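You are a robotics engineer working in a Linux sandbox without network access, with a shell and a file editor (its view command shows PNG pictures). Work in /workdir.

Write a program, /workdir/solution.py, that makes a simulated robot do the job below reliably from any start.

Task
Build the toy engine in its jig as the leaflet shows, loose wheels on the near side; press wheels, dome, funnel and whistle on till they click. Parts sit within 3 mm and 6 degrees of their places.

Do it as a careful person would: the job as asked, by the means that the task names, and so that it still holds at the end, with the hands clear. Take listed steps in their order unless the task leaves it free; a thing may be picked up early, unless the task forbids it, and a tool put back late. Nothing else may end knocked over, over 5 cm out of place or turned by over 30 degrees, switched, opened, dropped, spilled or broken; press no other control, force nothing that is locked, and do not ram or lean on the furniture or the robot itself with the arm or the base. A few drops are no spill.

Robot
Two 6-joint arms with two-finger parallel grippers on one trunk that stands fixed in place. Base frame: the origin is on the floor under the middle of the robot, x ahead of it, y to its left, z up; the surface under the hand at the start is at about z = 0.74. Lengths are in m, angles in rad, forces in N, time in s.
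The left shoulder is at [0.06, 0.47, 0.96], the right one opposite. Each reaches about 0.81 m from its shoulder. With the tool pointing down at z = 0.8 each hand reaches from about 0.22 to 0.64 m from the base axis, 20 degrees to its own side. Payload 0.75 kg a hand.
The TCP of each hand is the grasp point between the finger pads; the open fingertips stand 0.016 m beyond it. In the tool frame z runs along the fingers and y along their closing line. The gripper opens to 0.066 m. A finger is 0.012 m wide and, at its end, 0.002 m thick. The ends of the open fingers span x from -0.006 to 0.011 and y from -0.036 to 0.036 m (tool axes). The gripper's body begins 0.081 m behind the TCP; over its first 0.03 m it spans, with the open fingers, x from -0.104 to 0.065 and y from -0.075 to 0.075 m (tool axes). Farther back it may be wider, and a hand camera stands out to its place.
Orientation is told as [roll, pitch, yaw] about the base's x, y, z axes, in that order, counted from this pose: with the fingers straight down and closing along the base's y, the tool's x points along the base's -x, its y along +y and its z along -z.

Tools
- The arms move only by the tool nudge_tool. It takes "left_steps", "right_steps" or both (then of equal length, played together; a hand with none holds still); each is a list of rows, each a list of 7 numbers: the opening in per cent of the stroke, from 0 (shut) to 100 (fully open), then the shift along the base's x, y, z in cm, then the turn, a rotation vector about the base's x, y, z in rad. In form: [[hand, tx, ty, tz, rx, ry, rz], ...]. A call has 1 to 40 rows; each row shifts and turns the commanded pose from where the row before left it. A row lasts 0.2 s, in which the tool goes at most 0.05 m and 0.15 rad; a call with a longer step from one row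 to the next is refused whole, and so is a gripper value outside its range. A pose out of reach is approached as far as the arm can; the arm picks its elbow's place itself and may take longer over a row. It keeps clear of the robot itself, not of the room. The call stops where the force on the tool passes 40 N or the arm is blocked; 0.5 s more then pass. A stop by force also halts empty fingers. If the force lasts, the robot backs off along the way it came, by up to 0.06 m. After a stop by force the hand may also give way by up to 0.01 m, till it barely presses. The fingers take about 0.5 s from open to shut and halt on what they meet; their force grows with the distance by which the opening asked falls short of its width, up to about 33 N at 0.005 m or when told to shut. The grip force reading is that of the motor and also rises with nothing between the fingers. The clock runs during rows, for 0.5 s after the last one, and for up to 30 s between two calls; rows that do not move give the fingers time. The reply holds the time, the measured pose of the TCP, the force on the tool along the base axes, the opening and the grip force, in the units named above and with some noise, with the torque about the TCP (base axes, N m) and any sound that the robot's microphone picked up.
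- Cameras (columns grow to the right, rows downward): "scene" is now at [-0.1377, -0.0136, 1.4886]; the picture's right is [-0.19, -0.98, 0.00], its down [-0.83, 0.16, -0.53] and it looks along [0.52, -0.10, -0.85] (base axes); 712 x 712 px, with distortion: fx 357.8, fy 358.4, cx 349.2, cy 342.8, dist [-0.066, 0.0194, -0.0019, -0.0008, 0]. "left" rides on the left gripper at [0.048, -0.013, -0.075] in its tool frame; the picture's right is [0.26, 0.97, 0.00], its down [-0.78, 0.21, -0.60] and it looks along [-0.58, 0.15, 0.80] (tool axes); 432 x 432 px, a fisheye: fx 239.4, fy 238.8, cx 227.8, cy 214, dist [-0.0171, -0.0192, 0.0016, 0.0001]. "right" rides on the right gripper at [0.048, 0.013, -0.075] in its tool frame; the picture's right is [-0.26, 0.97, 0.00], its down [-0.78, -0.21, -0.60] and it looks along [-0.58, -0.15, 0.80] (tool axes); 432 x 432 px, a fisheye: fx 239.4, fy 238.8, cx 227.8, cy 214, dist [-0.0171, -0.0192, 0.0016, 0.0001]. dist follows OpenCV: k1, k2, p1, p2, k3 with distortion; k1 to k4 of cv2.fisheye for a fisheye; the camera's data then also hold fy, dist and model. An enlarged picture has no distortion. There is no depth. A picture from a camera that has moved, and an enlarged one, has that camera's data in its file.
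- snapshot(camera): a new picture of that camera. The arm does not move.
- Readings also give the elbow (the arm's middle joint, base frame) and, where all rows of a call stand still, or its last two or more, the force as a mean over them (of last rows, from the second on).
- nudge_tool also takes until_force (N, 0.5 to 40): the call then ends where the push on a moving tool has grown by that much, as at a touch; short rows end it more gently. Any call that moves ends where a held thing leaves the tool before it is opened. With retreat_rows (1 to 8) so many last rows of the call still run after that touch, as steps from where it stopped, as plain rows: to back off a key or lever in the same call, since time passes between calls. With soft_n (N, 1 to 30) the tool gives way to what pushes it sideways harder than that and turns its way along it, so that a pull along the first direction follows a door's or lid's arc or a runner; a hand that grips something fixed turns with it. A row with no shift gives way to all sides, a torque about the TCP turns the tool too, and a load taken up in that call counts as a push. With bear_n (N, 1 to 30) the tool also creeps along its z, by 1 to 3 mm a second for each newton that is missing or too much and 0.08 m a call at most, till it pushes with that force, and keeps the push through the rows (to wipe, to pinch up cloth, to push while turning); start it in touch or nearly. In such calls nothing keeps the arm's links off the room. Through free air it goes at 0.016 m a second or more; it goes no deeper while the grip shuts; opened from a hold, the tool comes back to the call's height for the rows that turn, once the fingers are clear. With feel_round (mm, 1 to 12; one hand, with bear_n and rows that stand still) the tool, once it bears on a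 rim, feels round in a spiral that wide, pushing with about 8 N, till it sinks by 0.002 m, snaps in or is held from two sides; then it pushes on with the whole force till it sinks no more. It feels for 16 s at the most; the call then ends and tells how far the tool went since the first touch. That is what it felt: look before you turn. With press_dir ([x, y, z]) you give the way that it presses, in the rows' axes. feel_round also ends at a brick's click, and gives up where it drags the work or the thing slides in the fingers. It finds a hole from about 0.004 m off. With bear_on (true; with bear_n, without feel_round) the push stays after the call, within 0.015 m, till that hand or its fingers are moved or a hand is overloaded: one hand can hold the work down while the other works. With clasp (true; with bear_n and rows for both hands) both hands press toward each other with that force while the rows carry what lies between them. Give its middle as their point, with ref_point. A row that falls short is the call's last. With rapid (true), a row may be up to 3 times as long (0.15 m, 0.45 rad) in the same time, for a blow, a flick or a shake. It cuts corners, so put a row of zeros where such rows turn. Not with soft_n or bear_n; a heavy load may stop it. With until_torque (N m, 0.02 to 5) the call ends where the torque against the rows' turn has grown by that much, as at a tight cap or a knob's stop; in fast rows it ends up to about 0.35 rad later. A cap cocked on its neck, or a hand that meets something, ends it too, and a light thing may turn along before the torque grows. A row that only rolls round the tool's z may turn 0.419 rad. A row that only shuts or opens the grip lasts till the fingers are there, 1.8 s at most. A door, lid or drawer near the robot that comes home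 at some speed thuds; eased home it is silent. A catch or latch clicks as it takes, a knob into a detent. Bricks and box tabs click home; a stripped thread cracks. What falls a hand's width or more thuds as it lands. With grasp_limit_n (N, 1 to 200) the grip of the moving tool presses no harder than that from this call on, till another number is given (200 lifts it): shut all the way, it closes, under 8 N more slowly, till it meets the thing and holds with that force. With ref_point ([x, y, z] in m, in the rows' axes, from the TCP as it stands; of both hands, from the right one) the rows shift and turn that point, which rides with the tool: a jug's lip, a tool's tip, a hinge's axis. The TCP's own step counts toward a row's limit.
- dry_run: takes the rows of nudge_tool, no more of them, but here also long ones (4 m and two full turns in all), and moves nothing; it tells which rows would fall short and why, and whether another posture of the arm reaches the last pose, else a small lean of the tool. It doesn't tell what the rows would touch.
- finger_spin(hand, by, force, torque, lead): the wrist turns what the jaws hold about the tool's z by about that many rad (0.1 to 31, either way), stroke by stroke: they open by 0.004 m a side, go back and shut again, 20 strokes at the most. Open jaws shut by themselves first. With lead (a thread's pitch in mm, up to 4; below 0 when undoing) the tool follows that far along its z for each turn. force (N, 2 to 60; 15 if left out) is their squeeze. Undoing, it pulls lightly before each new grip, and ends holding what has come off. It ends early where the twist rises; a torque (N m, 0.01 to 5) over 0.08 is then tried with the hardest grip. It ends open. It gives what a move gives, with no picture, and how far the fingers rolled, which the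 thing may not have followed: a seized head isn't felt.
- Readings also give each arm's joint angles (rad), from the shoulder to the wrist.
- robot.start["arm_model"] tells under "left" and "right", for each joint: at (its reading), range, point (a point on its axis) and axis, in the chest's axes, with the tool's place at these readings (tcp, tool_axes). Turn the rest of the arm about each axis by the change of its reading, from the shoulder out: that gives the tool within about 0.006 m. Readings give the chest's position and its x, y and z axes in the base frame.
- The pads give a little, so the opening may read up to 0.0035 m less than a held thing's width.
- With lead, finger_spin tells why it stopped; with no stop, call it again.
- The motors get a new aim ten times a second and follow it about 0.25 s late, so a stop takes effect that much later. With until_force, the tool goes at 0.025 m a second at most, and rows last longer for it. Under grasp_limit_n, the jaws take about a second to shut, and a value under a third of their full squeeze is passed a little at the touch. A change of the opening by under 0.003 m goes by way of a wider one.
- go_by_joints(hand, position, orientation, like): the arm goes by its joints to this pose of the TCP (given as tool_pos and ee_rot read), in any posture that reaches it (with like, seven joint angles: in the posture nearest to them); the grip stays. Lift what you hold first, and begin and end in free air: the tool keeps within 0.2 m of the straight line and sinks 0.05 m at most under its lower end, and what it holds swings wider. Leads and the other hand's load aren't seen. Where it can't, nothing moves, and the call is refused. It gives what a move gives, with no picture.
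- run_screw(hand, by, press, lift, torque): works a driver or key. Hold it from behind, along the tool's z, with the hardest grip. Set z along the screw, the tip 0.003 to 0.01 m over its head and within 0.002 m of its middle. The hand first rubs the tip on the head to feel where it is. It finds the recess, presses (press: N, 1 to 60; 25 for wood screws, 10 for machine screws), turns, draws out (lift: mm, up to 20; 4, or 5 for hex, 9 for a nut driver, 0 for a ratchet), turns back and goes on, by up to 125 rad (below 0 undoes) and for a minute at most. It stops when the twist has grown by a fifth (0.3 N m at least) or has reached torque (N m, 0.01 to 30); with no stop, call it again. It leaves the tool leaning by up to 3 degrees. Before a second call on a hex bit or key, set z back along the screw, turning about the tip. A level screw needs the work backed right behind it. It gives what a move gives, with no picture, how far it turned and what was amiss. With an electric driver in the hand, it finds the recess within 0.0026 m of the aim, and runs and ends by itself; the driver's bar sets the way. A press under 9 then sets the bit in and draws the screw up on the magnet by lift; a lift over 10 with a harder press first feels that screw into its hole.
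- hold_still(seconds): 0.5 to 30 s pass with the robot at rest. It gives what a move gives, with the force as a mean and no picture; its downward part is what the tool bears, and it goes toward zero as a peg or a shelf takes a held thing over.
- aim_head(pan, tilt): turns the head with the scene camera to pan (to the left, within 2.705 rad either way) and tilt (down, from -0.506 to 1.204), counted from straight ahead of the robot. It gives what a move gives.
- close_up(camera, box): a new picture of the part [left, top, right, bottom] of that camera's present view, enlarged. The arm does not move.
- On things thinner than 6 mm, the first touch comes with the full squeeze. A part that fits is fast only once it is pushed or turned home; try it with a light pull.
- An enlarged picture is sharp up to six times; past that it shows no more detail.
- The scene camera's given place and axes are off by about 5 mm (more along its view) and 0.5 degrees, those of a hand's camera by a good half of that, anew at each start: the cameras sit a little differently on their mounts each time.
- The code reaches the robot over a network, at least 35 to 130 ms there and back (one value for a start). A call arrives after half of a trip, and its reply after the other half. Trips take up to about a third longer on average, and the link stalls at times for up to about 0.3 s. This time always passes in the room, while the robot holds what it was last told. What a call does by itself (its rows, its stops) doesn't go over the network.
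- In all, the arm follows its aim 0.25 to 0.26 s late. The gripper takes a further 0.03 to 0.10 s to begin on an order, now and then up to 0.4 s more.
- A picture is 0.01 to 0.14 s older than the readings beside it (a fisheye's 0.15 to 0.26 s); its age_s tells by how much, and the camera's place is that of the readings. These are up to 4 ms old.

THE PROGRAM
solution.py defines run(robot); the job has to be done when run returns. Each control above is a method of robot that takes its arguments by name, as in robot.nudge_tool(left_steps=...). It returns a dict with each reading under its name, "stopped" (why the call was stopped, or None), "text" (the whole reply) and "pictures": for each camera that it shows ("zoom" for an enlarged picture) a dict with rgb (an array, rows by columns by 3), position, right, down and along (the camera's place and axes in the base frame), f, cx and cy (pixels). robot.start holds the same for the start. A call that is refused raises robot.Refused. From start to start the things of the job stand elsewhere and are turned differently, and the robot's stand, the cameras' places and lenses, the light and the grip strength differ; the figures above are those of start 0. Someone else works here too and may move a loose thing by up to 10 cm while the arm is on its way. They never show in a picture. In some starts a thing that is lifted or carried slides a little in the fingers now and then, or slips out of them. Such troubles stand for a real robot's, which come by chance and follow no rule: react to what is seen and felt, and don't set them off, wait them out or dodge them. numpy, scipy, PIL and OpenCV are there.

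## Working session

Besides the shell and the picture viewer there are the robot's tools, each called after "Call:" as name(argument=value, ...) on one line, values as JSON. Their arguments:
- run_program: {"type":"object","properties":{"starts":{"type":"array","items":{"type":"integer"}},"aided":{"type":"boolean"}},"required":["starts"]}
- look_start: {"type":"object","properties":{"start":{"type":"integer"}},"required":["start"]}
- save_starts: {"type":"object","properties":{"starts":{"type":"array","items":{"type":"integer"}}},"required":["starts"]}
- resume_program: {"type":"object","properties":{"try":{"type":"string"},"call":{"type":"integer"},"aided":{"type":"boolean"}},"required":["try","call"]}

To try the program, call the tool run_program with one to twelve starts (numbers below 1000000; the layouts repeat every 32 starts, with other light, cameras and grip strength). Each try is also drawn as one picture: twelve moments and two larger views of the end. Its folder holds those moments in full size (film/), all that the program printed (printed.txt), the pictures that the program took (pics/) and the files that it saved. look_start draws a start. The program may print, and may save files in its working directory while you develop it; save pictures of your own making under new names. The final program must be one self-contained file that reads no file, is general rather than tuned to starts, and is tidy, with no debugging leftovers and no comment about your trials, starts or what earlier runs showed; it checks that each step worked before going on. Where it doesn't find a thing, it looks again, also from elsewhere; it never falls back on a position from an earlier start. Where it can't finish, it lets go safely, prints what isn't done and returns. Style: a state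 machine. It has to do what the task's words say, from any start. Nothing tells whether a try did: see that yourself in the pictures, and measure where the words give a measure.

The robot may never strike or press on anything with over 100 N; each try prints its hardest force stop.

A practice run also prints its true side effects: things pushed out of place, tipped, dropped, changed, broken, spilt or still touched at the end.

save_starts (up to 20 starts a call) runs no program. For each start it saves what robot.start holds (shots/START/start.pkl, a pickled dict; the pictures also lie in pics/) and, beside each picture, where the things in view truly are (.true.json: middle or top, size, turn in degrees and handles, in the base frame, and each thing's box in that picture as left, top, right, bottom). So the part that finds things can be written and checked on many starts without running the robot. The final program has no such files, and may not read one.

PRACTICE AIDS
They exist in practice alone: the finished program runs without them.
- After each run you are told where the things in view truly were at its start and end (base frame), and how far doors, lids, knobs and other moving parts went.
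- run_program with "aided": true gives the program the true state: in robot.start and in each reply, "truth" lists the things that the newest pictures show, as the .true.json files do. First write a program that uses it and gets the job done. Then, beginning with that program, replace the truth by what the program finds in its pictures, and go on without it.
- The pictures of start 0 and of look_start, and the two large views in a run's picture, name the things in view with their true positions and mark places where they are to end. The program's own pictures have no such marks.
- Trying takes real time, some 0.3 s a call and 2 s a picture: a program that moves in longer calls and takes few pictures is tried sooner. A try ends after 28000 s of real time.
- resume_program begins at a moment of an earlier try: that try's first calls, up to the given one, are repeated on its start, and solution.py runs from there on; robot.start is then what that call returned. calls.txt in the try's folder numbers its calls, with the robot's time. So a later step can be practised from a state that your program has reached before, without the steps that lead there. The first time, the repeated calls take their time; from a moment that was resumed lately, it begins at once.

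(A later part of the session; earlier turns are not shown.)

```bash
cd /workdir; cat src/a_math.py src/b_shape.py src/c_parts.py
```

```text
"""Builds the wooden toy engine in its jig, in the order of the leaflet.

The head camera finds the jig and the parts. Every grasp and every fitting is then steered by the
camera on the hand, which matches the outlines of the jig, the parts and its own fingers.
Lengths are in metres unless a table says millimetres; poses are 4 x 4 matrices.
"""
import functools
import itertools
from collections import Counter

import cv2
import numpy as np
from scipy.spatial import ConvexHull, cKDTree
from scipy.spatial.distance import cdist

MM = 1e-3
DEG = np.pi / 180
X, Y, Z = np.eye(3)
HANDS = ("left", "right")


# ----------------------------------------------------------------------------- poses

def unit(v):
    v = np.asarray(v, float)
    return v / np.maximum(np.linalg.norm(v, axis=-1, keepdims=True), 1e-12)


def rot(vector):
    return cv2.Rodrigues(np.asarray(vector, float))[0]


def rotvec(matrix):
    sine = 0.5 * np.array([matrix[2, 1] - matrix[1, 2], matrix[0, 2] - matrix[2, 0], matrix[1, 0] - matrix[0, 1]])
    angle = np.arctan2(np.linalg.norm(sine), 0.5 * (np.trace(matrix) - 1))
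    if angle > 3.1:
        return cv2.Rodrigues(np.ascontiguousarray(matrix))[0].ravel()
    return unit(sine) * angle


def turn_between(a, b):
    """The shortest rotation vector that takes direction a to direction b."""
    axis = np.cross(a, b)
    return unit(axis) * np.arctan2(np.linalg.norm(axis), np.dot(a, b))


def pose(position=(0, 0, 0), rotation=None):
    out = np.eye(4)
    out[:3, 3] = position
    if rotation is not None:
        out[:3, :3] = rotation
    return out


def inv(p):
    return pose(-p[:3, :3].T @ p[:3, 3], p[:3, :3].T)


def apply(p, points):
    return np.asarray(points) @ p[:3, :3].T + p[:3, 3]


def shifted(p, shift):
    return pose(p[:3, 3] + shift, p[:3, :3])


def motion(step, pivot):
    """The rigid motion that turns by step[3:] about the pivot and then shifts by step[:3]."""
    turn = rot(step[3:])
    return pose(pivot - turn @ pivot + step[:3], turn)


def difference(a, b):
    """The shift and rotation vector that lead from pose b to pose a."""
    return np.r_[a[:3, 3] - b[:3, 3], rotvec(a[:3, :3] @ b[:3, :3].T)]


def stepped(p, step):
    return motion(step, p[:3, 3]) @ p


def norm(v):
    return float(np.linalg.norm(v))


def wrap(angle):
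    return (angle + np.pi) % (2 * np.pi) - np.pi


# ----------------------------------------------------------------------------- shapes

SMOOTH, RIDGE, VALLEY = range(3)


class Shape:
    """Edges for matching with a picture, and convex solids for hiding and for collisions.

    The building methods take millimetres."""

    def __init__(self):
        self.ends, self.normals, self.kinds = np.zeros((0, 2, 3)), np.zeros((0, 2, 3)), np.zeros(0, int)
        self.solids, self.corners, self.clouds = [], [], []

    def mesh(self, vertices, faces):
        vertices = np.asarray(vertices, float) * MM
        sides, rows = {}, []
        for face in faces:
            loop = vertices[face]
            normal = np.cross(loop - loop[0], np.roll(loop, -1, 0) - loop[0]).sum(0)
            if norm(normal) > 1e-12:
                for a, b in zip(face, face[1:] + face[:1]):
                    sides[a, b] = unit(normal)
        for (a, b), left in sides.items():
            right = sides.get((b, a))
            if a < b and right is not None and left @ right < 0.9999:
                convex = np.cross(left, right) @ (vertices[b] - vertices[a]) > 0
                if left @ right < 0.9:
                    rows.append((a, b, left, right, RIDGE if convex else VALLEY))
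                elif convex:
                    rows.append((a, b, left, right, SMOOTH))
        self.ends = np.r_[self.ends, [vertices[[r[0], r[1]]] for r in rows]]
        self.normals = np.r_[self.normals, [r[2:4] for r in rows]]
        self.kinds = np.r_[self.kinds, [r[4] for r in rows]]
        return self

    def solid(self, points):
        points = np.asarray(points, float).reshape(-1, 3) * MM
        hull = ConvexHull(points)
        self.solids.append(np.unique(hull.equations.round(6), axis=0))
        self.corners.append(points[hull.vertices])
        spacing = max(4 * MM, np.ptp(points, axis=0).max() / 25)
        cloud = np.concatenate([points[hull.vertices]] + [np.linspace(a, b, int(norm(b - a) / spacing) + 2) for face in points[hull.simplices]
                                                          for a, b in itertools.combinations(face, 2)])
        self.clouds.append(np.r_[cloud[np.unique((cloud / spacing).round(), axis=0, return_index=True)[1]], points[hull.vertices]])
        return self

    def box(self, x, y, z):
        return self.solid(list(itertools.product(x, y, z)))

    def keep_edges(self, kept):
        self.ends, self.normals, self.kinds = self.ends[kept], self.normals[kept], self.kinds[kept]

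    def loft(self, rings, solid=True):
        """Joins rings of points, each counter-clockwise as seen from the last one."""
        n = len(rings[0])
        faces = [list(range(n))[::-1], [(len(rings) - 1) * n + i for i in range(n)]]
        for k, i in itertools.product(range(len(rings) - 1), range(n)):
            faces.append([k * n + i, k * n + (i + 1) % n, (k + 1) * n + (i + 1) % n, (k + 1) * n + i])
        self.mesh(np.concatenate(rings), faces)
        return self.solid(rings) if solid else self

    def slab(self, x, y, z, corner=0.0, bevel=0.0):
        """A box over the given ranges, with cut upright corners and bevelled top and bottom edges."""
        def ring(height, inset):
            (x0, x1), (y0, y1) = (x[0] + inset, x[1] - inset), (y[0] + inset, y[1] - inset)
            c = corner - 0.586 * inset
            if corner == 0:
                return np.array([(x0, y0, height), (x1, y0, height), (x1, y1, height), (x0, y1, height)])
            return np.array([(a, b, height) for a, b in ((x0 + c, y0), (x1 - c, y0), (x1, y0 + c), (x1, y1 - c),
                                                         (x1 - c, y1), (x0 + c, y1), (x0, y1 - c), (x0, y0 + c))])
        levels = [(z[0], bevel), (z[0] + bevel, 0), (z[1] - bevel, 0), (z[1], bevel)] if bevel else zip(z, (0, 0))
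        return self.loft([ring(*level) for level in levels])

    def prism(self, outline, x, solid=True):
        """An outline in (y, z), counter-clockwise, drawn out over a range of x."""
        return self.loft([np.array([(end, a, b) for a, b in outline]) for end in x], solid)

    def lathe(self, profile, at=(0, 0), pieces=None):
        """A profile of (radius, z) from the bottom up; pieces are the index ranges of its convex parts."""
        self.loft([circle(radius, height, at, 36) for radius, height in profile], solid=False)
        for first, last in pieces or [(0, len(profile) - 1)]:
            self.solid([circle(radius, height, at, 16) for radius, height in profile[first:last + 1]])
        return self

    def mark(self, loop, normal):
        """A closed line on a flat face: the rim of a hole or of a painted spot."""
        loop = np.asarray(loop, float) * MM
        self.ends = np.r_[self.ends, np.stack([loop, np.roll(loop, -1, 0)], 1)]
        self.normals = np.r_[self.normals, np.tile(normal, (len(loop), 2, 1))]
        self.kinds = np.r_[self.kinds, [RIDGE] * len(loop)]
        return self

    def holes(self, radius, places, bottom, top):
        for at in places:
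            self.mark(circle(radius, top, at), Z).mark(circle(radius, bottom, at), -Z)
        return self


def circle(radius, height, at=(0, 0), count=24):
    angles = np.arange(count) * 2 * np.pi / count
    return np.c_[at[0] + radius * np.cos(angles), at[1] + radius * np.sin(angles), np.full(count, height)]


class Body:
    """A shape at a pose."""

    def __init__(self, shape, place, colour=None):
        self.shape, self.pose, self.colour = shape, place, colour

    def hides(self, eye, points, skin=0.25 * MM):
        """Which of the points the body hides from the eye."""
        back = inv(self.pose)
        eye, points = apply(back, eye), apply(back, points)
        rays = points - eye
        directions, hidden = unit(rays), np.zeros(len(points), bool)
        for planes, corners in zip(self.shape.solids, self.shape.corners):
            centre = corners.mean(0)
            miss = np.linalg.norm(np.cross(directions, centre - eye), axis=1)
            near = np.flatnonzero(~hidden & (miss < np.linalg.norm(corners - centre, axis=1).max()))
            if len(near):
                height = planes[:, :3] @ eye + planes[:, 3] + skin
                slope = rays[near] @ planes[:, :3].T
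                crossing = -height / np.where(np.abs(slope) < 1e-12, 1e-12, slope)
                enter = np.where(slope < 0, crossing, 0).max(1)
                leave = np.where(slope >= 0, crossing, 1).min(1)
                hidden[near] = np.maximum(enter, 0) < np.minimum(leave, 1)
        return hidden


class Cluster:
    """The solids of some bodies with points on their edges, for measuring distances."""

    def __init__(self, bodies):
        self.planes = [planes @ inv(body.pose) for body in bodies for planes in body.shape.solids]
        self.clouds = [apply(body.pose, cloud) for body in bodies for cloud in body.shape.clouds]
        self.corners = np.concatenate([apply(body.pose, corners) for body in bodies for corners in body.shape.corners])
        self.centres = np.array([(cloud.min(0) + cloud.max(0)) / 2 for cloud in self.clouds])
        self.radii = np.array([np.linalg.norm(cloud - centre, axis=1).max() for cloud, centre in zip(self.clouds, self.centres)])

    def outside(self, solid, points):
        """How far each point lies outside one of the solids, at the least."""
        return (self.planes[solid][:, :3] @ points.T + self.planes[solid][:, 3:]).max(0)

    def distances(self, points):
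        return np.min([self.outside(solid, points) for solid in range(len(self.planes))], axis=0)

    def clearance(self, other, place, limit):
        """The distance, up to the limit, to another cluster that is put at a pose."""
        centres, back = apply(place, other.centres), inv(place)
        gaps = cdist(self.centres, centres) - self.radii[:, None] - other.radii
        for mine in np.flatnonzero(gaps.min(1) < limit):
            near = np.flatnonzero((gaps[mine] < limit) & (self.outside(mine, centres) - other.radii < limit))
            if len(near):
                own = apply(back, self.clouds[mine])
                limit = min([limit, self.outside(mine, apply(place, np.concatenate([other.clouds[k] for k in near]))).min()]
                            + [other.outside(k, own).min() for k in near])
        return limit


# ----------------------------------------------------------------------------- the engine's parts

TABLE = 0.74
SLOTS = (52, 0, -52)
AXLE_HEIGHT = 33


def jig_shape():
    """The jig with the chassis in it. The engine runs along y, with the tall peg at the plus end."""
    outline = [(-119, 22), (119, 22), (119, 38), (102, 38), (102, 58)]
    for y in SLOTS:
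        outline += [(y + 8, 58), (y + 8, 39), (y + 5.5, 39), (y + 5.5, 28),
                    (y - 5.5, 28), (y - 5.5, 39), (y - 8, 39), (y - 8, 58)]
    shape = Shape().prism(outline + [(-102, 58), (-102, 38), (-119, 38)], (-20, 20), solid=False)
    shape.slab((-20, 20), (-119, 119), (0, 22)).box((-20, 20), (-119, 119), (22, 28))
    for lower, upper in (((-119, -57.5), (-102, -60)), ((-46.5, -5.5), (-44, -8)),
                         ((5.5, 46.5), (8, 44)), ((57.5, 119), (60, 102))):
        shape.box((-20, 20), lower, (27, 38)).box((-20, 20), upper, (37, 58))
    for y, top in ((78, 154), (26, 97.6), (-26, 122.2), (-78, 122.2)):
        shape.lathe([(5, 57), (5, top - 2.2), (3.5, top)], (0, y))
    for end in (1, -1):
        shape.lathe([(3.9, 37), (3.9, 51), (2.6, 53)], (0, end * 110.5))
        shape.slab((-30.1, 30.1), sorted((end * 120, end * 150)), (0, 31)).mark(circle(2.9, 31.3, (0, end * 135.3)), Z)
        for side in (1, -1):
            shape.slab(sorted((side * 21, side * 30.1)), sorted((end * 95, end * 119)), (0, 31))
    return shape


def drum_shape(length, holes):
    """A lying cylinder, flat at the top and the bottom."""
    angles = np.linspace(-1, 1, 9) * np.arcsin(22 / 25)
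    side = 25 * np.c_[np.cos(angles), np.sin(angles)]
    return Shape().prism(np.r_[side, -side] + (0, 22), (-length / 2, length / 2)).holes(5.5, holes, 0, 44)


def cab_shape():
    shape = Shape().slab((-26, 26), (-26, 26), (0, 66), corner=2).holes(5.5, [(0, 0)], 0, 66)
    window = circle(11.2, 26, (0, 46.5))[:, [2, 0, 1]]
    for quarter in range(4):
        turn = rot(Z * quarter * np.pi / 2)
        shape.mark(window @ turn.T, turn @ X)
    return shape


def wheel_shape():
    return Shape().lathe([(20, 0), (22, 2), (22, 10), (20, 12)])


WHEEL_FACE = Shape().holes(9.5, [(0, 0)], 0, 12).holes(5.2, [(0, 0)], 0, 12)


class Grip:
    """Where the pads can close on a part, in mm: on a point that the fingertips pass by depth.

    A band of two heights in place of the point's z lets the fingertips go down to the band's far end."""

    def __init__(self, point, closing, width, depth, cost=0.0):
        self.across, self.band = np.array(point[:2]) * MM, np.atleast_1d(point[2]) * MM
        self.closing, self.width, self.depth, self.cost = closing, width * MM, depth * MM, cost

    def point(self, lean):
        below = self.depth * abs(np.cos(lean)) + 5.5 * MM * abs(np.sin(lean))
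        if len(self.band) == 1 or abs(np.cos(lean)) < 0.3:
            return np.r_[self.across, self.band.mean()]
        return np.r_[self.across, self.band[0] + below if np.cos(lean) > 0 else self.band[1] - below]


class Kind:
    """A kind of part, as it stands upright on the origin.

    turns: in how many turns about z it looks the same (0 for round parts); flips: whether also upside down.
    sides: the directions that can point down once it has fallen over."""

    def __init__(self, name, pieces, turns, flips, grips, sides):
        self.name, self.pieces, self.round, self.flips, self.grips = name, pieces, turns == 0, flips, grips
        self.colour = pieces[0][1]
        self.corners = np.concatenate([corners for shape, _ in pieces for corners in shape.corners])
        self.height = self.corners[:, 2].max()
        self.middle = Z * self.height / 2
        self.turns = turns or 24
        self.symmetries = np.array([pose(rotation=rot(Z * 2 * np.pi * k / self.turns)) for k in range(self.turns)])
        if flips:
            self.symmetries = np.r_[self.symmetries, self.symmetries @ pose(Z * self.height, rot(X * np.pi))]
        self.rests = [np.eye(4)] + [self.resting(pose(rotation=rot(turn_between(unit(side + 1e-6 * X), -Z)))) for side in sides]

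    def resting(self, place):
        """The same turn, with the middle above the origin and the lowest point on it."""
        return shifted(place, -np.r_[apply(place, self.middle)[:2], apply(place, self.corners)[:, 2].min()])

    def bodies(self, place):
        return [Body(shape, place, colour) for shape, colour in self.pieces]


AXLE = Kind("axle", [(wheel_shape(), "red"),
                     (Shape().lathe([(5, 11), (5, 54), (4, 54.01), (4, 65), (3, 66)], pieces=[(0, 1), (2, 4)]), "wood")],
            0, False, [Grip((0, 0, 65), Y, 8, 4), Grip((0, 0, 40), Y, 10, 5)], [X + 0.32 * Z])
WHEEL = Kind("wheel", [(wheel_shape().holes(9.5, [(0, 0)], 0, 12).holes(5, [(0, 0)], 0, 12), "red")],
             0, False, [Grip((0, 0, (2.5, 9.5)), Y, 44, 4)], [X, Z])
KEEPER = Kind("keeper", [(Shape().slab((-7.4, 7.4), (-19.8, 19.8), (0, 18.8), corner=0.6, bevel=0.6), "walnut")], 2, True,
              [Grip((0, 0, (11, 19)), Y, 39.6, 2), Grip((0, 0, 10), Y, 39.6, 3), Grip((0, 0, 10), X, 14.8, 3)]
              + [Grip((0, y, (11, 19)), X, 14.8, 2, abs(y) / 40) for y in (0, 12, -12)], [X, Y])
BEAM = Kind("buffer beam", [(Shape().slab((-8, 8), (-29, 29), (0, 19.6), corner=1.5).holes(4.4, [(0, 0)], 0, 19.6), "yellow")], 2, True,
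            [Grip((0, 0, 10), Y, 58, 3)] + [Grip((0, y, 10), X, 16, 2, abs(y) / 25) for y in (0, 26, -26)], [X, Y])
PLATE = Kind("footplate", [(Shape().slab((-120, 120), (-29, 29), (0, 10), corner=3)
                            .holes(5.5, [(x, 0) for x in (-78, -26, 26, 78)], 0, 10), "walnut")], 2, True,
             [Grip((x, 0, (2, 8)), Y, 58, 3, (x / 40) ** 2) for x in (0, 20, -20, 40, -40, 65, -65, 95, -95)], [Y])
BOILER = Kind("boiler", [(drum_shape(102, [(-26, 0), (26, 0)]), "green")], 2, True,
              [Grip((x, 0, 22), Y, 50, 8, (x / 45) ** 2) for x in (0, 20, -20, 38, -38)], [X, Y])
SMOKEBOX = Kind("smokebox", [(drum_shape(52, [(0, 0)]), "black")], 2, True, [Grip((0, 0, 22), Y, 50, 8), Grip((0, 0, 26), X, 52, 3)], [X, Y])
CAB = Kind("cab", [(cab_shape(), "blue")], 4, False, [Grip((0, 0, z), Y, 52, 3) for z in (33, 52)], [X, Z])
ROOF = Kind("roof", [(Shape().lathe([(29, 0), (29, 6), (12, 10)]).holes(5.5, [(0, 0)], 0, 10), "white")],
            0, False, [Grip((0, 0, (1.6, 7)), Y, 58, 3)], [X, Z])
WHISTLE = Kind("whistle", [(Shape().lathe([(9.8, 0), (9.8, 13), (5, 15), (5, 19), (7.5, 21), (7.5, 22), (3, 27)],
                                          pieces=[(0, 2), (3, 6)]), "red")],
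               0, False, [Grip((0, 0, (2.5, 12)), Y, 19.6, 4)], [X])
DOME = Kind("dome", [(Shape().lathe([(14, 0), (14, 12), (13.2, 15.5), (11.6, 18.7), (9.2, 21.4), (5, 23.4), (1, 24)]), "yellow")],
            0, False, [Grip((0, 0, (2.5, 13)), Y, 28, 4)], [X, Z])
FUNNEL = Kind("funnel", [(Shape().lathe([(11.5, 0), (11.2, 11), (10, 24), (16.8, 38), (16.8, 42)], pieces=[(0, 2), (2, 4)]), "black")],
              0, False, [Grip((0, 0, 39), Y, 33.6, 5), Grip((0, 0, (3, 14)), Y, 23, 4)], [X - 0.14 * Z, Z])
CAPS = (DOME, FUNNEL, WHISTLE)


class Step:
    """One part's place in the jig's frame, in mm, with its turn in quarters.

    catches: how far from that place it meets a peg or a rim on its way in. It keeps aside
    by so much on that way, and it is let go short of its place."""

    def __init__(self, kind, position, turn, catches, aside=0 * X, short=0):
        self.kind, self.place, self.aside = kind, pose(np.array(position) * MM, rot(turn * np.pi / 2)), aside * MM
        self.catches, self.short, self.entry = np.array(catches) * MM, short * MM, -X if kind is WHEEL else Z
        self.y = self.place[1, 3]

    def __str__(self):
        return f"the {self.kind.name} at {self.y / MM:+.0f} mm"


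STEPS = ([Step(AXLE, (32, y, AXLE_HEIGHT), -Y, [47, 11], aside=2.5 * X) for y in SLOTS]
         + [Step(WHEEL, (-22, y, AXLE_HEIGHT), -Y, [12]) for y in sorted(SLOTS, key=abs)]
         + [Step(KEEPER, (0, y, 39), Z, [19], short=9.5) for y in SLOTS]
         + [Step(BEAM, (0, y, 38), Z, [20, 15], aside=0.8 * np.sign(y) * Y) for y in (110.5, -110.5)]
         + [Step(PLATE, (0, 0, 58), Z, [96, 64.2, 39.6]), Step(BOILER, (0, 0, 68), Z, [54.2, 29.6]),
            Step(SMOKEBOX, (0, -78, 68), Z, [54.2, 44]), Step(CAB, (0, 78, 68), Z, [86, 44]), Step(ROOF, (0, 78, 134), Z, [20]),
            Step(DOME, (0, -26, 112), Z, [10.2]), Step(FUNNEL, (0, -78, 112), Z, [10.2]), Step(WHISTLE, (0, 78, 144), Z, [10])])


def last_step(kind):
    return [step for step in STEPS if step.kind is kind][-1]


JIG = jig_shape()
LEAFLET = Shape().loft([np.array([(lean, -210, z), (back, -210, z), (back, 210, z), (lean, 210, z)])
                        for lean, back, z in ((0, 170, 0), (160, 170, 255))])
APRON = Shape().box((-160, 60), (-110, 110), (0, 30))
STAND = Shape().box((-400, 185), (-700, 700), (600, 840))


# ----------------------------------------------------------------------------- the hand's shape

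FULL_GAP = 0.066
PAD_MIDDLE, FINGERTIP = 3.4 * MM, 15.5 * MM


def finger_shape(side):
    """One finger, with the end of its pad at y = 0. The pads lean together toward the tips."""
    levels = [(-74, -22, 18, 8, 31), (-50, -27, 29, 6.5, 30), (-30, -18.7, 17.4, 4.84, 22.2), (15.5, -1.6, 8.5, 0, 1.45)]
    rings = [np.array([(x0, side * y0, z), (x1, side * y0, z), (x1, side * y1, z), (x0, side * y1, z)])[::side]
             for z, x0, x1, y0, y1 in levels]
    shape = Shape().loft(rings[2:])
    shape.keep_edges(shape.ends[:, :, 2].max(1) > 0)
    return shape.solid(rings[1:3]).solid(rings[:2])


def palm_shape():
    """The rail, the two camera housings and the wrist."""
    shape = Shape().box((-24, 22), (-75, 75), (-103, -73)).box((20, 66), (-25, 25), (-94, -72))
    shape.solid([(x, y, z) for y in (-23, 23) for x, z in ((-20, -100), (-63, -112), (-103, -95), (-113, -118), (-74, -138), (-20, -138))])
    return shape.box((-24, 24), (-34, 34), (-230, -100))


FINGERS = {side: finger_shape(side) for side in (1, -1)}
PALM = palm_shape()


def finger_bodies(tool, gap):
    return [Body(shape, tool @ pose(Y * side * gap / 2), "black") for side, shape in FINGERS.items()]
```

```bash
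cd /workdir; cat src/d_vision.py src/e_arm.py
```

```text
# ----------------------------------------------------------------------------- pictures

# The colours of each material from shade to glare, in a picture whose mat has the colour MAT.
MAT = np.array([100.0, 110.0, 106.0])
PALETTE = {
    "mat": [(46, 52, 48), (62, 70, 65), (82, 90, 86), (94, 107, 106), (110, 117, 112), (111, 126, 126), (132, 146, 144)],
    "wood": [(84, 62, 36), (120, 94, 60), (131, 114, 86), (173, 143, 108), (165, 150, 122), (206, 193, 167), (235, 225, 205)],
    "walnut": [(28, 16, 6), (46, 26, 5), (86, 55, 28), (95, 67, 46), (104, 80, 66), (139, 125, 124), (185, 182, 188)],
    "red": [(60, 10, 3), (96, 18, 5), (173, 52, 36), (163, 67, 59), (170, 100, 96)],
    "yellow": [(80, 62, 4), (133, 108, 3), (198, 166, 27), (206, 176, 66), (179, 161, 86)],
    "green": [(6, 36, 10), (14, 59, 15), (30, 90, 42), (66, 130, 83), (114, 162, 136)],
    "blue": [(2, 26, 64), (16, 52, 93), (43, 99, 176), (102, 139, 202), (74, 96, 125)],
    "white": [(156, 164, 170), (175, 195, 207), (210, 213, 218), (235, 244, 251)],
    "black": [(6, 9, 10), (16, 14, 9), (21, 18, 25), (41, 37, 41), (49, 48, 55), (83, 87, 97), (120, 124, 138)],
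}
COLOURS = list(PALETTE)


def tone(rgb):
    """Colour coordinates in which shade counts for little."""
    total = rgb.sum(-1) + 45
    return np.stack([(rgb[..., 0] - rgb[..., 1]) / total, (rgb[..., 1] - rgb[..., 2]) / total,
                     0.075 * np.log(total)], -1).astype(np.float32)


def colour_table():
    """The chance of each material for every colour on a grid of 64 levels a channel."""
    levels = np.arange(64) ** 2 / 11.0
    colours = np.stack(np.meshgrid(levels, levels, levels, indexing="ij"), -1).reshape(-1, 3)
    gaps = np.stack([cKDTree(tone(np.concatenate([np.linspace(a, b, 12) for a, b in zip(ramp, ramp[1:])]))).query(tone(colours))[0]
                     for ramp in PALETTE.values()])
    weights = np.exp((gaps.min(0) - gaps) / (0.004 + 1.0 / (colours.sum(1) + 45)))
    return (weights / weights.sum(0)).astype(np.float32)


COLOUR_TABLE = colour_table()


class View:
    """A picture with its lens and the pose at which its camera is believed to be."""

    def __init__(self, picture):
        left, _, right = np.linalg.svd(np.c_[picture["right"], picture["down"], picture["along"]])
        self.pose = self.given = pose(picture["position"], left @ right)
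        self.image = cv2.GaussianBlur(np.asarray(picture["rgb"], np.float32), (0, 0), 0.7)
        self.size = np.array(self.image.shape[1::-1])
        self.focal = np.array([picture["f"], picture.get("fy", picture["f"])])
        self.centre = np.array([picture["cx"], picture["cy"]])
        self.fisheye = picture.get("model") == "fisheye"
        self.dist = np.asarray(picture.get("dist", np.zeros(5)), float)
        self.mat, self.codes, self.chances, self.fingers = MAT, None, {}, []

    def ride(self, arm):
        """Takes the camera's pose, and the fingers in front of it, from an arm."""
        self.pose, self.fingers = arm.calibration.camera(arm.hand, arm.q)[0], finger_bodies(arm.tool, arm.gap)

    @property
    def eye(self):
        return self.pose[:3, 3]

    def project(self, points):
        x, y, z = np.moveaxis((np.asarray(points) - self.eye) @ self.pose[:3, :3], -1, 0)
        k = self.dist
        if self.fisheye:
            across = np.maximum(np.hypot(x, y), 1e-9)
            angle = np.arctan2(across, z)
            scale = angle * np.polyval([k[3], k[2], k[1], k[0], 1], np.minimum(angle, 1.5) ** 2) / across
            return np.stack([x * scale, y * scale], -1) * self.focal + self.centre
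        a, b = x / np.maximum(z, 1e-3), y / np.maximum(z, 1e-3)
        r2 = a * a + b * b
        scale = 1 + k[0] * r2 + k[1] * r2 * r2
        return np.stack([a * scale + 2 * k[2] * a * b + k[3] * (r2 + 2 * a * a),
                         b * scale + k[2] * (r2 + 2 * b * b) + 2 * k[3] * a * b], -1) * self.focal + self.centre

    def shows(self, pixels, margin=4):
        inside = ((pixels > margin) & (pixels < self.size - 1 - margin)).all(-1)
        if self.fisheye:
            inside &= np.linalg.norm(pixels - self.centre, axis=-1) < 0.93 * self.focal[0]
        return inside

    def balance(self, points, guess=None):
        """Takes the colour of the mat from points that mostly lie on it."""
        pixels = self.project(points)
        colours = sample(self.image, pixels[self.shows(pixels)])
        colours = colours[colours.sum(1) > 90]
        if guess is not None and len(colours):
            colours = colours[np.linalg.norm((tone(colours) - tone(guess)) * (1, 1, 0.6), axis=1) < 0.05]
        self.mat = np.median(colours, 0) if len(colours) > 30 else MAT if guess is None else guess
        self.codes, self.chances = None, {}

    def chance(self, colour, blur=0.0):
        """For each pixel, the chance that it shows this material."""
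        if self.codes is None:
            levels = np.sqrt(self.image * (11 * MAT / self.mat).astype(np.float32)).round().clip(0, 63).astype(np.int32)
            self.codes = (levels[..., 0] * 64 + levels[..., 1]) * 64 + levels[..., 2]
        if (colour, blur) not in self.chances:
            self.chances[colour, blur] = (cv2.GaussianBlur(self.chance(colour), (0, 0), blur) if blur
                                          else COLOUR_TABLE[COLOURS.index(colour)][self.codes])
        return self.chances[colour, blur]


def sample(image, pixels):
    """Reads an image between its pixels."""
    count = int(np.prod(pixels.shape[:-1]))
    flat = np.zeros((-(-max(count, 1) // 1024) * 1024, 2), np.float32)
    flat[:count] = pixels.reshape(-1, 2)
    values = cv2.remap(image, flat.reshape(-1, 1024, 2), None, cv2.INTER_LINEAR, borderMode=cv2.BORDER_REPLICATE)
    return values.reshape((-1,) + image.shape[2:])[:count].reshape(pixels.shape[:-1] + image.shape[2:])


class Outline:
    """The points on the edges of some bodies that a view should show."""

    def __init__(self, view, bodies, hiders, moved, spacing=4.0):
        self.view = view
        eye = apply(inv(moved), view.eye)
        points, tangents, outward, rim, colours = (np.concatenate(column) for column in
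                                                   zip(*(self.trace(body, eye, moved, spacing) for body in bodies)))
        keep = view.shows(view.project(apply(moved, points)))
        for body in bodies:
            keep[keep] = ~body.hides(eye, points[keep])
        for body in hiders:
            keep[keep] = ~body.hides(view.eye, apply(moved, points[keep]), skin=-0.8 * MM)
        points, tangents, outward, rim, colours = (column[keep] for column in (points, tangents, outward, rim, colours))
        beside = points + outward * (2.5 / view.focal[0]) * np.linalg.norm(points - eye, axis=1, keepdims=True)
        beyond = eye + unit(beside - eye) * 1.5
        for body, start, ends in [(b, eye, beyond) for b in bodies] + [(b, view.eye, apply(moved, beyond)) for b in hiders]:
            alike = rim & (colours == COLOURS.index(body.colour))
            if alike.any():
                rim[alike] = ~body.hides(start, ends[alike], skin=0)
        self.points, self.tangents, self.outward, self.rim, self.colours = points, tangents, outward, rim, colours

    def trace(self, body, eye, moved, spacing):
        """Points, directions and outward sides of the body's edges; rims are where it ends in the picture."""
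        shape, turn = body.shape, body.pose[:3, :3]
        sight = apply(inv(body.pose), eye) - shape.ends.mean(1)
        facing = np.einsum("ekj,ej->ek", shape.normals, sight) > 0
        rim = (facing[:, 0] != facing[:, 1]) & (shape.kinds != VALLEY)
        edges = np.flatnonzero(rim | (facing.all(1) & (shape.kinds != SMOOTH)))
        ends = apply(body.pose, shape.ends[edges])
        lengths = np.linalg.norm(np.diff(self.view.project(apply(moved, ends)), axis=1)[:, 0], axis=1)
        total = np.r_[0, np.cumsum(np.minimum(lengths, 600))]
        marks = np.arange(spacing / 2, total[-1], spacing)
        which = np.searchsorted(total, marks) - 1
        share = ((marks - total[which]) / np.diff(total)[which])[:, None]
        points = ends[which, 0] * (1 - share) + ends[which, 1] * share
        tangents = unit(ends[which, 1] - ends[which, 0])
        outward = unit(np.cross(tangents, eye - points))
        outward *= np.where((outward * (shape.normals[edges[which]].sum(1) @ turn.T)).sum(1) < 0, -1, 1)[:, None]
        return points, tangents, outward, rim[edges[which]], np.full(len(points), COLOURS.index(body.colour))

    def linearise(self, moved, pivot, spread):
        """Pixels, outward normals, and how the pixels move with each column of the spread."""
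        points, turn = apply(moved, self.points), moved[:3, :3]
        pixels = self.view.project(points)
        slopes = np.stack([self.view.project(points + 1e-5 * axis) - pixels for axis in (X, Y, Z)], -1) / 1e-5
        along = unit(np.einsum("nij,nj->ni", slopes, self.tangents @ turn.T))
        normals = np.c_[along[:, 1], -along[:, 0]]
        normals *= np.sign(np.einsum("ni,nij,nj->n", normals, slopes, self.outward @ turn.T))[:, None]
        speeds = spread[:3].T[None] + np.cross(spread[3:].T[None], (points - apply(moved, pivot))[:, None])
        return pixels, normals, np.einsum("nij,nkj->nik", slopes, speeds)

    def own_colour(self, pixels, blur=0.0, among=slice(None)):
        """The chance, at some pixels for each point, of that point's own material."""
        colours, out = self.colours[among], np.zeros(pixels.shape[:-1], np.float32)
        for colour in np.unique(colours):
            out[colours == colour] = sample(self.view.chance(COLOURS[colour], blur), pixels[colours == colour])
        return out

    def contrast(self, pixels, normals, blur, among):
        """How well the two sides of each point differ: by its material on a rim, else by any colour."""
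        inner, outer = pixels - normals * (1.5 + blur), pixels + normals * (1.5 + blur)
        if self.rim[among].all():
            return self.own_colour(inner, blur, among) - self.own_colour(outer, blur, among)
        step = np.linalg.norm(sample(self.view.image, pixels - normals * 1.2) - sample(self.view.image, pixels + normals * 1.2), axis=-1)
        return step / (step + 12)

    def edges(self, pixels, normals, reach):
        """Where edges of the picture cross each normal, and how well each suits the point."""
        steps = np.arange(-reach - 3, reach + 3.1, 0.5)
        line = pixels[:, None] + normals[:, None] * steps[:, None]
        along = np.c_[-normals[:, 1], normals[:, 0]][:, None] * 1.5
        values = sum(sample(self.view.image, line + k * along) for k in (-1, 0, 1)) * (MAT / self.view.mat / 3)
        slope = np.linalg.norm(values[:, 6:-4] - values[:, 4:-6], axis=2)
        before, here, after = slope[:, :-2], slope[:, 1:-1], slope[:, 2:]
        peak = (here > before) & (here >= after) & (here > 2.5)
        offsets = steps[6:-6] + np.where(peak, 0.25 * (before - after) / np.minimum(before - 2 * here + after, -1e-6), 0)
        own = self.own_colour(line)
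        inside, outside = np.maximum(own[:, :-12], own[:, 3:-9]), np.minimum(own[:, 12:], own[:, 9:-3])
        suits = np.where(self.rim[:, None], 0.1 + 0.9 * (0.25 + 0.75 * inside) * (1 - outside),
                         0.1 + 0.4 * np.maximum(inside, outside))
        return offsets, np.where(peak, here / (here + 8), 0) * suits


class Match:
    """The rigid motion that lays the outlines of some bodies onto what the views show.

    The columns of spread are the likely motions about the pivot, one standard deviation each.
    Rims lead the match, unless it is plain: then all edges count, as for wood in front of wood."""

    def __init__(self, views, bodies, hiders, pivot, spread, plain=False):
        self.views, self.bodies, self.hiders, self.plain = views, bodies, hiders, plain
        self.pivot, self.spread = np.asarray(pivot, float), spread
        self.amounts = np.zeros(spread.shape[1])
        self.information = np.eye(spread.shape[1])
        self.score, self.count = 0.0, 0
        outlines = self.outlines()
        if sum(self.leading(outline).sum() for outline in outlines) >= 8:
            if self.search(outlines):
                outlines = self.outlines()
            self.refine(outlines, 7, (1.5, 1.2) if plain else (3.0, 2.5, 2.0, 1.5))
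            self.refine(self.outlines(), 4, (1.5, 1.2, 1.0, 0.8, 0.8))

    @property
    def motion(self):
        return motion(self.spread @ self.amounts, self.pivot)

    @property
    def covariance(self):
        return self.spread @ np.linalg.inv(self.information) @ self.spread.T

    def outlines(self):
        return [Outline(view, self.bodies, self.hiders, self.motion, 2.0 if self.plain else 4.0) for view in self.views]

    def leading(self, outline):
        return outline.rim | self.plain

    def search(self, outlines):
        """Tries many motions against the blurred colours, narrowing in on the best."""
        random, size = np.random.default_rng(0), len(self.amounts)
        doubt, searched = np.eye(size), False
        for _ in range(9):
            parts = []
            for outline in outlines:
                rims = np.flatnonzero(self.leading(outline))
                rims = rims[::len(rims) // 160 + 1]
                parts.append([outline, rims] + [column[rims] for column in outline.linearise(self.motion, self.pivot, self.spread)])
            width = np.median(np.concatenate([np.linalg.norm(part[4] @ doubt, axis=(1, 2)) for part in parts]))
            if width < (0.8 if self.plain else 2.0):
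                break
            blur = float(2 ** np.clip(np.floor(np.log2(width / 3)), 0, 3))
            tries = random.standard_normal((900, size)) @ doubt.T * 1.2
            merit = -0.004 * ((self.amounts + tries) ** 2).sum(1)
            for outline, rims, pixels, normals, speeds in parts:
                contrast = outline.contrast(pixels[:, None] + np.einsum("nik,tk->nti", speeds, tries), normals[:, None], blur, rims)
                merit += contrast.sum(0) / sum(len(part[1]) for part in parts)
            best = tries[np.argsort(-merit)[:25]]
            centre = best[:8].mean(0)
            doubt = np.linalg.cholesky((best - centre).T @ (best - centre) / len(best) + 0.04 * doubt @ doubt.T)
            self.amounts, searched = self.amounts + centre, True
        return searched

    def refine(self, outlines, reach, widths):
        """Draws the outline to the nearest suitable edges, with a narrowing tolerance in pixels."""
        rows = []
        for outline in outlines:
            pixels, normals, speeds = outline.linearise(self.motion, self.pivot, self.spread)
            rows.append((np.einsum("ni,nik->nk", normals, speeds), *outline.edges(pixels, normals, reach), self.leading(outline)))
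        slopes, offsets, strengths, rim = (np.concatenate(column) for column in zip(*rows))
        if not rim.any():
            return
        start = self.amounts
        for width in widths:
            misses = offsets - (slopes @ (self.amounts - start))[:, None]
< truncated lines 265-287 >
...np.ones(6)}
COMPLIANCE = np.array([2.9, 2.9, 2.1, 4.0, 4.0, 4.0]) * 1e-3
REVERSAL_DOUBTS = np.array([3.0, 0.7, 1.5, 5.0, 5.0, 5.0]) * 1e-3
DOWN = np.diag([-1.0, 1.0, -1.0])
CAMERA_MOUNTS = {hand: pose((0.0481, -side * 0.0127, -0.0745), rot(Z * -side * 0.2588) @ rot(Y * -0.6395) @ rot(Z * np.pi / 2))
                 for hand, side in zip(HANDS, (1, -1))}


def about_y(angle):
    c, s = np.cos(angle), np.sin(angle)
    return np.array([[c, 0, s], [0, 1, 0], [-s, 0, c]])


def about_z(angle):
    c, s = np.cos(angle), np.sin(angle)
    return np.array([[c, -s, 0], [s, c, 0], [0, 0, 1]])


def links(hand, q):
    """The tool's pose, and a point on each joint's axis with its direction."""
    waist = about_z(q[0])
    forearm = waist @ about_y(q[1] + q[2])
    rolled = forearm @ about_z(q[3])
    tool = rolled @ about_y(q[4]) @ about_z(q[5])
    shoulder = SHOULDERS[hand]
    elbow = shoulder + waist @ about_y(q[1] + CRANK)[:, 2] * UPPER_ARM
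    wrist = elbow + forearm[:, 2] * FOREARM
    return (pose(wrist + tool[:, 2] * HAND_LENGTH, tool), np.array([shoulder, shoulder, elbow, elbow, wrist, wrist]),
            np.array([Z, waist[:, 1], waist[:, 1], forearm[:, 2], rolled[:, 1], tool[:, 2]]))


def forward(hand, q):
    return links(hand, q)[0]


def inverse(hand, tools):
    """The joint angles for tool poses, with the elbow up and the wrist unflipped; NaN out of reach."""
    x, y, z = np.moveaxis(tools[..., :3, 3] - tools[..., :3, 2] * HAND_LENGTH - SHOULDERS[hand], -1, 0)
    cosine = (x * x + y * y + z * z - UPPER_ARM ** 2 - FOREARM ** 2) / (2 * UPPER_ARM * FOREARM)
    waist, bend = np.arctan2(y, x), np.arccos(np.where(np.abs(cosine) < 1, cosine, np.nan))
    lean = np.arctan2(np.hypot(x, y), z) - np.arctan2(FOREARM * np.sin(bend), UPPER_ARM + FOREARM * cosine)
    c, s, cp, sp = np.cos(waist), np.sin(waist), np.cos(lean + bend), np.sin(lean + bend)
    forearm = np.array([[c * cp, s * cp, -sp], [-s, c, 0 * c], [c * sp, s * sp, cp]])
    m = np.einsum("ij...,...jk->ik...", forearm, tools[..., :3, :3])
    return np.stack([waist, lean - CRANK, bend + CRANK, np.arctan2(m[1, 2], m[0, 2]),
                     np.arccos(m[2, 2].clip(-1, 1)), np.arctan2(m[2, 1], -m[2, 0])], -1)


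def jacobian(hand, q, point=(0, 0, 0)):
    """How a point of the tool shifts and turns with each joint."""
    tool, points, axes = links(hand, q)
    return np.c_[np.cross(axes, apply(tool, point) - points), axes].T


def sag_and_friction(hand, q):
    """How far each joint hangs past its aim, and how far it trails its aim when it turns."""
    tool, points, axes = links(hand, q)
    centres = np.array([(points[1] + points[2]) / 2, (points[2] + points[4]) / 2, points[4] + 0.08 * tool[:3, 2]])
    weights = np.array([[0, 0, 0], [7.8, 5.9, 8.8], [0, 5.9, 8.8], [0, 0, 8.8], [0, 0, 8.8], [0, 0, 0]])
    torques = np.einsum("jm,jmk,jk->j", weights, np.cross(centres - points[:, None], -Z), axes)
    return (torques * COMPLIANCE,
            np.array([2.3, 1.2, 4.5, 2.8, 2.5, 3.5]) * 1e-3 + np.abs(torques) * (0, 1.6e-3, 0, 0, 0, 0))


class Calibration:
    """How the hands and their cameras truly lie, as learnt from pictures of the jig and the fingers.

    The world is the frame in which the jig stands where the head camera put it. The unknowns are
    the robot's place in it and, for each arm, its foot, its joints' offsets and its camera's mount."""

    DOUBTS = np.r_[0.01, 0.01, 0.001, 0.001, 0.001, 0.01,
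                   np.tile(np.r_[[0.001] * 6, 0.014, 0.012, 0.014, 0.04, 0.03, 0.03, 0.002, 0.002, 0.0035, [0.004] * 3], 2)]
    NOISE = np.diag([0.25 * MM] * 3 + [0.0012] * 3) ** 2

    def __init__(self, pivot):
        self.pivot, self.sightings, self.mounts = pivot, [], []
        self.errors, self.covariance = np.zeros(len(self.DOUBTS)), np.diag(self.DOUBTS ** 2)

    @staticmethod
    def columns(hand, group):
        first = 6 + 18 * HANDS.index(hand) + 6 * ("foot", "joints", "mount").index(group)
        return slice(first, first + 6)

    def base(self, hand):
        return motion(self.errors[:6] + self.errors[self.columns(hand, "foot")], self.pivot)

    def mount(self, hand):
        return stepped(CAMERA_MOUNTS[hand], self.errors[self.columns(hand, "mount")])

    def tool(self, hand, q):
        return self.base(hand) @ forward(hand, q + self.errors[self.columns(hand, "joints")])

    def joints(self, hand, tools):
        return inverse(hand, inv(self.base(hand)) @ tools) - self.errors[self.columns(hand, "joints")]

    def camera(self, hand, q):
        """The camera's pose, and how it shifts and turns with each unknown."""
        tool, points, axes = links(hand, q + self.errors[self.columns(hand, "joints")])
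        camera, turn = tool @ self.mount(hand), tool[:3, :3]
        slopes = np.zeros((6, len(self.errors)))
        slopes[:, :6] = np.eye(6)
        slopes[:3, 3:6] = np.cross(np.eye(3), camera[:3, 3] - self.pivot).T
        slopes[:, self.columns(hand, "foot")] = slopes[:, :6]
        slopes[:, self.columns(hand, "joints")] = np.c_[np.cross(axes, camera[:3, 3] - points), axes].T
        slopes[:, self.columns(hand, "mount")] = np.kron(np.eye(2), turn)
        return self.base(hand) @ camera, slopes

    def camera_doubt(self, hand, q):
        slopes = self.camera(hand, q)[1]
        return slopes @ self.covariance @ slopes.T + self.NOISE

    def add_sighting(self, hand, q, camera, covariance):
        self.sightings.append((hand, q, camera, np.linalg.inv(covariance + self.NOISE)))
        self.solve()

    def add_mount(self, hand, mount, covariance):
        self.mounts.append((hand, mount, np.linalg.inv(covariance + self.NOISE * 2)))
        self.solve()

    def solve(self):
        """Least squares over all that was seen; what disagrees with the rest counts for less."""
        for attempt in range(3):
            rows = []
            for hand, q, seen, trust in self.sightings:
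                camera, slopes = self.camera(hand, q)
                rows.append((slopes, difference(seen, camera), trust))
            for hand, seen, trust in self.mounts:
                rows.append((np.eye(len(self.errors))[self.columns(hand, "mount")], difference(seen, self.mount(hand)), trust))
            information = np.diag(self.DOUBTS ** -2.0)
            pull = -information @ self.errors
            for slopes, miss, trust in rows:
                extra = slopes @ self.covariance @ slopes.T
                weight = 1 / (1 + miss @ np.linalg.solve(np.linalg.inv(trust) + extra, miss) / 30)
                information = information + weight * slopes.T @ trust @ slopes
                pull = pull + weight * slopes.T @ trust @ miss
            self.errors = self.errors + np.linalg.solve(information, pull)
        self.covariance = np.linalg.inv(information)


class Trouble(Exception):
    """A step did not work."""


class Link:
    """The robot, with its latest readings and the sounds heard since they were last asked for."""

    def __init__(self, robot):
        self.robot, self.readings, self.sounds = robot, dict(robot.start), []

    def call(self, control, **arguments):
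        try:
            reply = getattr(self.robot, control)(**arguments)
        except self.robot.Refused as refusal:
            raise Trouble(f"{control} was refused: {refusal}") from refusal
        self.readings.update(reply)
        self.sounds += [line for line in reply["text"].splitlines() if line.startswith("heard")]
        return reply

    def clicked(self):
        sounds, self.sounds = self.sounds, []
        return any(word in sound for sound in sounds for word in ("snap", "click"))


def tolerance(x, y, z, turn):
    """Tolerances from millimetres along the axes and an angle about each."""
    return np.array([x * MM, y * MM, z * MM, turn, turn, turn])


class Arm:
    """Moves one hand along true poses in the world, making up for its joints' sag and friction.

    goal is where the joints are being steered to, and aim is what the motors are told for that."""

    def __init__(self, link, hand, calibration):
        self.link, self.hand, self.calibration = link, hand, calibration
        self.opening, self.sides = FULL_GAP, np.zeros(6)
        self.read()
        self.anchor()

    def read(self):
        """Takes the joints' angles from their own coarse readings and from the finer pose of the tool."""
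        readings = self.link.readings
        angles = np.array(readings[self.hand + "_joint angles"])[[0, 1, 3, 4, 5, 6]] * JOINT_SIGNS[self.hand]
        roll, pitch, yaw = readings[self.hand + "_ee_rot"]
        tool = pose(readings[self.hand + "_tool_pos"], about_z(yaw) @ about_y(pitch) @ rot(X * roll) @ DOWN)
        weights = np.repeat([6.0, 0.5], 3)
        rows = np.r_[jacobian(self.hand, angles) * weights[:, None], np.eye(6)]
        miss = np.r_[difference(tool, forward(self.hand, angles)) * weights, np.zeros(6)]
        self.q = angles + np.linalg.lstsq(rows, miss, rcond=None)[0]
        self.gap = readings[self.hand + "_finger_gap"]

    def anchor(self):
        """Infers the motors' aim from where the joints have come to rest in free air."""
        sag, friction = sag_and_friction(self.hand, self.q)
        self.goal, self.aim = self.q, self.q - sag + self.sides * friction

    @property
    def tool(self):
        return self.calibration.tool(self.hand, self.q)

    def reach(self, tools):
        """The joint angles for tool poses; NaN where they are out of range."""
        q = self.calibration.joints(self.hand, tools)
        return np.where(((q > JOINT_RANGE[0]) & (q < JOINT_RANGE[1])).all(-1, keepdims=True), q, np.nan)

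    def follow(self, path, **options):
        """Goes through the joint angles of a path, a row each."""
        if not np.isfinite(path).all():
            raise Trouble(f"a pose is out of the {self.hand} arm's reach")
        rows = []
        for q in path:
            turning = ((q - self.goal) * self.sides > 0) | (np.abs(q - self.goal) > 0.001)
            self.sides, self.goal = np.where(turning, np.sign(q - self.goal), self.sides), np.where(turning, q, self.goal)
            sag, friction = sag_and_friction(self.hand, self.goal)
            before, self.aim = self.aim, self.goal - sag + self.sides * friction
            step = difference(forward(self.hand, self.aim), forward(self.hand, before))
            rows.append([100 * float(np.clip(self.opening / FULL_GAP, 0, 1))] + (step * (100, 100, 100, 1, 1, 1)).tolist())
        for first_row in range(0, len(rows), 40):
            reply = self.link.call("nudge_tool", **{self.hand + "_steps": rows[first_row:first_row + 40]}, **options)
            self.read()
            if reply["stopped"]:
                self.sides = np.zeros(6)
                self.anchor()
                raise Trouble(f"the {self.hand} arm was stopped: {reply['stopped']}")

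    def swing(self, *goals):
        """Moves through free air, straight through the joints' angles from goal to goal."""
        self.anchor()
        knots = np.array([self.q, *goals])
        path = np.concatenate([np.linspace(a, b, 16, endpoint=False) for a, b in zip(knots, knots[1:])] + [knots[-1:]])
        poses = [forward(self.hand, q) for q in path]
        steps = np.array([difference(b, a) for a, b in zip(poses, poses[1:])])
        rows = np.r_[0, np.cumsum(np.linalg.norm(steps / np.repeat([0.032, 0.11], 3), axis=1))]
        marks = np.r_[0.4, np.arange(1.2, rows[-1] - 1.0, 1.0), rows[-1] - np.array([1.0, 0.4, 0.1, 0])]
        marks = np.unique(marks.clip(min(0.1, rows[-1]), rows[-1]))
        self.follow(np.stack([np.interp(marks, rows, column) for column in path.T], 1))

    def glide(self, target, stride=0.015):
        """Takes the tool straight to a pose through free air, easing in at the end."""
        self.anchor()
        step = difference(target, self.tool)
        count = int(np.ceil(max(norm(step[:3]) / stride, norm(step[3:]) / 0.08, 1e-6)))
        shares = np.arange(1, count + 1) / count if count < 3 else np.r_[np.arange(1, count), count - 0.3, count] / count
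        self.follow(self.calibration.joints(self.hand, np.array([stepped(self.tool, step * share) for share in shares])), soft_n=30)

    def shift(self, vector, stride=0.015):
        self.glide(shifted(self.tool, vector), stride)

    def miss(self, target, point):
        """How far a point of the tool has to shift, and the tool to turn, to get to the target."""
        return difference(target @ pose(point), self.tool @ pose(point))

    def steer(self, miss, point, tolerances, onward=np.zeros(3)):
        """Takes away a miss while going onward. A joint that has to turn back for the miss is used the least."""
        slopes = jacobian(self.hand, self.q, point)
        stride, scaled, doubts = np.linalg.solve(slopes, np.r_[onward, 0, 0, 0]), slopes / tolerances[:, None], np.full(6, 0.008)
        for _ in range(2):
            step = stride + np.linalg.solve(scaled.T @ scaled + np.diag(doubts ** -2.0), scaled.T @ (miss / tolerances))
            doubts = np.where((step * self.sides < 0) & (np.abs(stride) < 0.002), REVERSAL_DOUBTS, 0.008)
        self.follow(np.linspace(self.goal, self.goal + step, 2 + int(norm(onward) / 0.005))[1:], soft_n=30)

    def settle(self, target, tolerances, point=np.zeros(3), tries=6):
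        """Corrects the tool's pose till each part of its miss is within the tolerances."""
        for _ in range(tries):
            miss = self.miss(target, point)
            excess = np.abs(miss / tolerances).max()
            if excess < 1:
                return
            self.steer(miss, point, tolerances * 0.5 / max(1, excess / 2))

    def advance(self, target, point, way, end, stride, patience):
        """Goes along a way till the target is no farther than end. Tells whether nothing held the tool up.

        It gives up once the tool has fallen behind by patience, which presses with about a newton a millimetre."""
        behind, miss = 0.0, self.miss(target, point)
        while (left := miss[:3] @ way) > end + 0.4 * MM:
            onward = min(stride, max(left - end, 1 * MM))
            self.steer(0.7 * (miss - np.r_[way * left, 0, 0, 0]), point, tolerance(0.3, 0.3, 0.3, 0.004), way * onward)
            miss = self.miss(target, point)
            lost = onward - (left - miss[:3] @ way)
            behind = behind + lost if lost > 0.3 * onward else 0.0
            if behind > patience:
                return False
        return True

    def bear(self, force, point):
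        """Loads the joints so that a point of the tool presses with a force on what it rests against."""
        goal = self.q + COMPLIANCE * (jacobian(self.hand, self.q, point)[:3].T @ force)
        self.follow(np.linspace(self.goal, goal, 4)[1:], soft_n=30)

    def relax(self):
        self.bear(np.zeros(3), np.zeros(3))

    def set_gap(self, opening, grip=200):
        self.opening = opening
        self.follow([self.goal] * 4, grasp_limit_n=grip)
```

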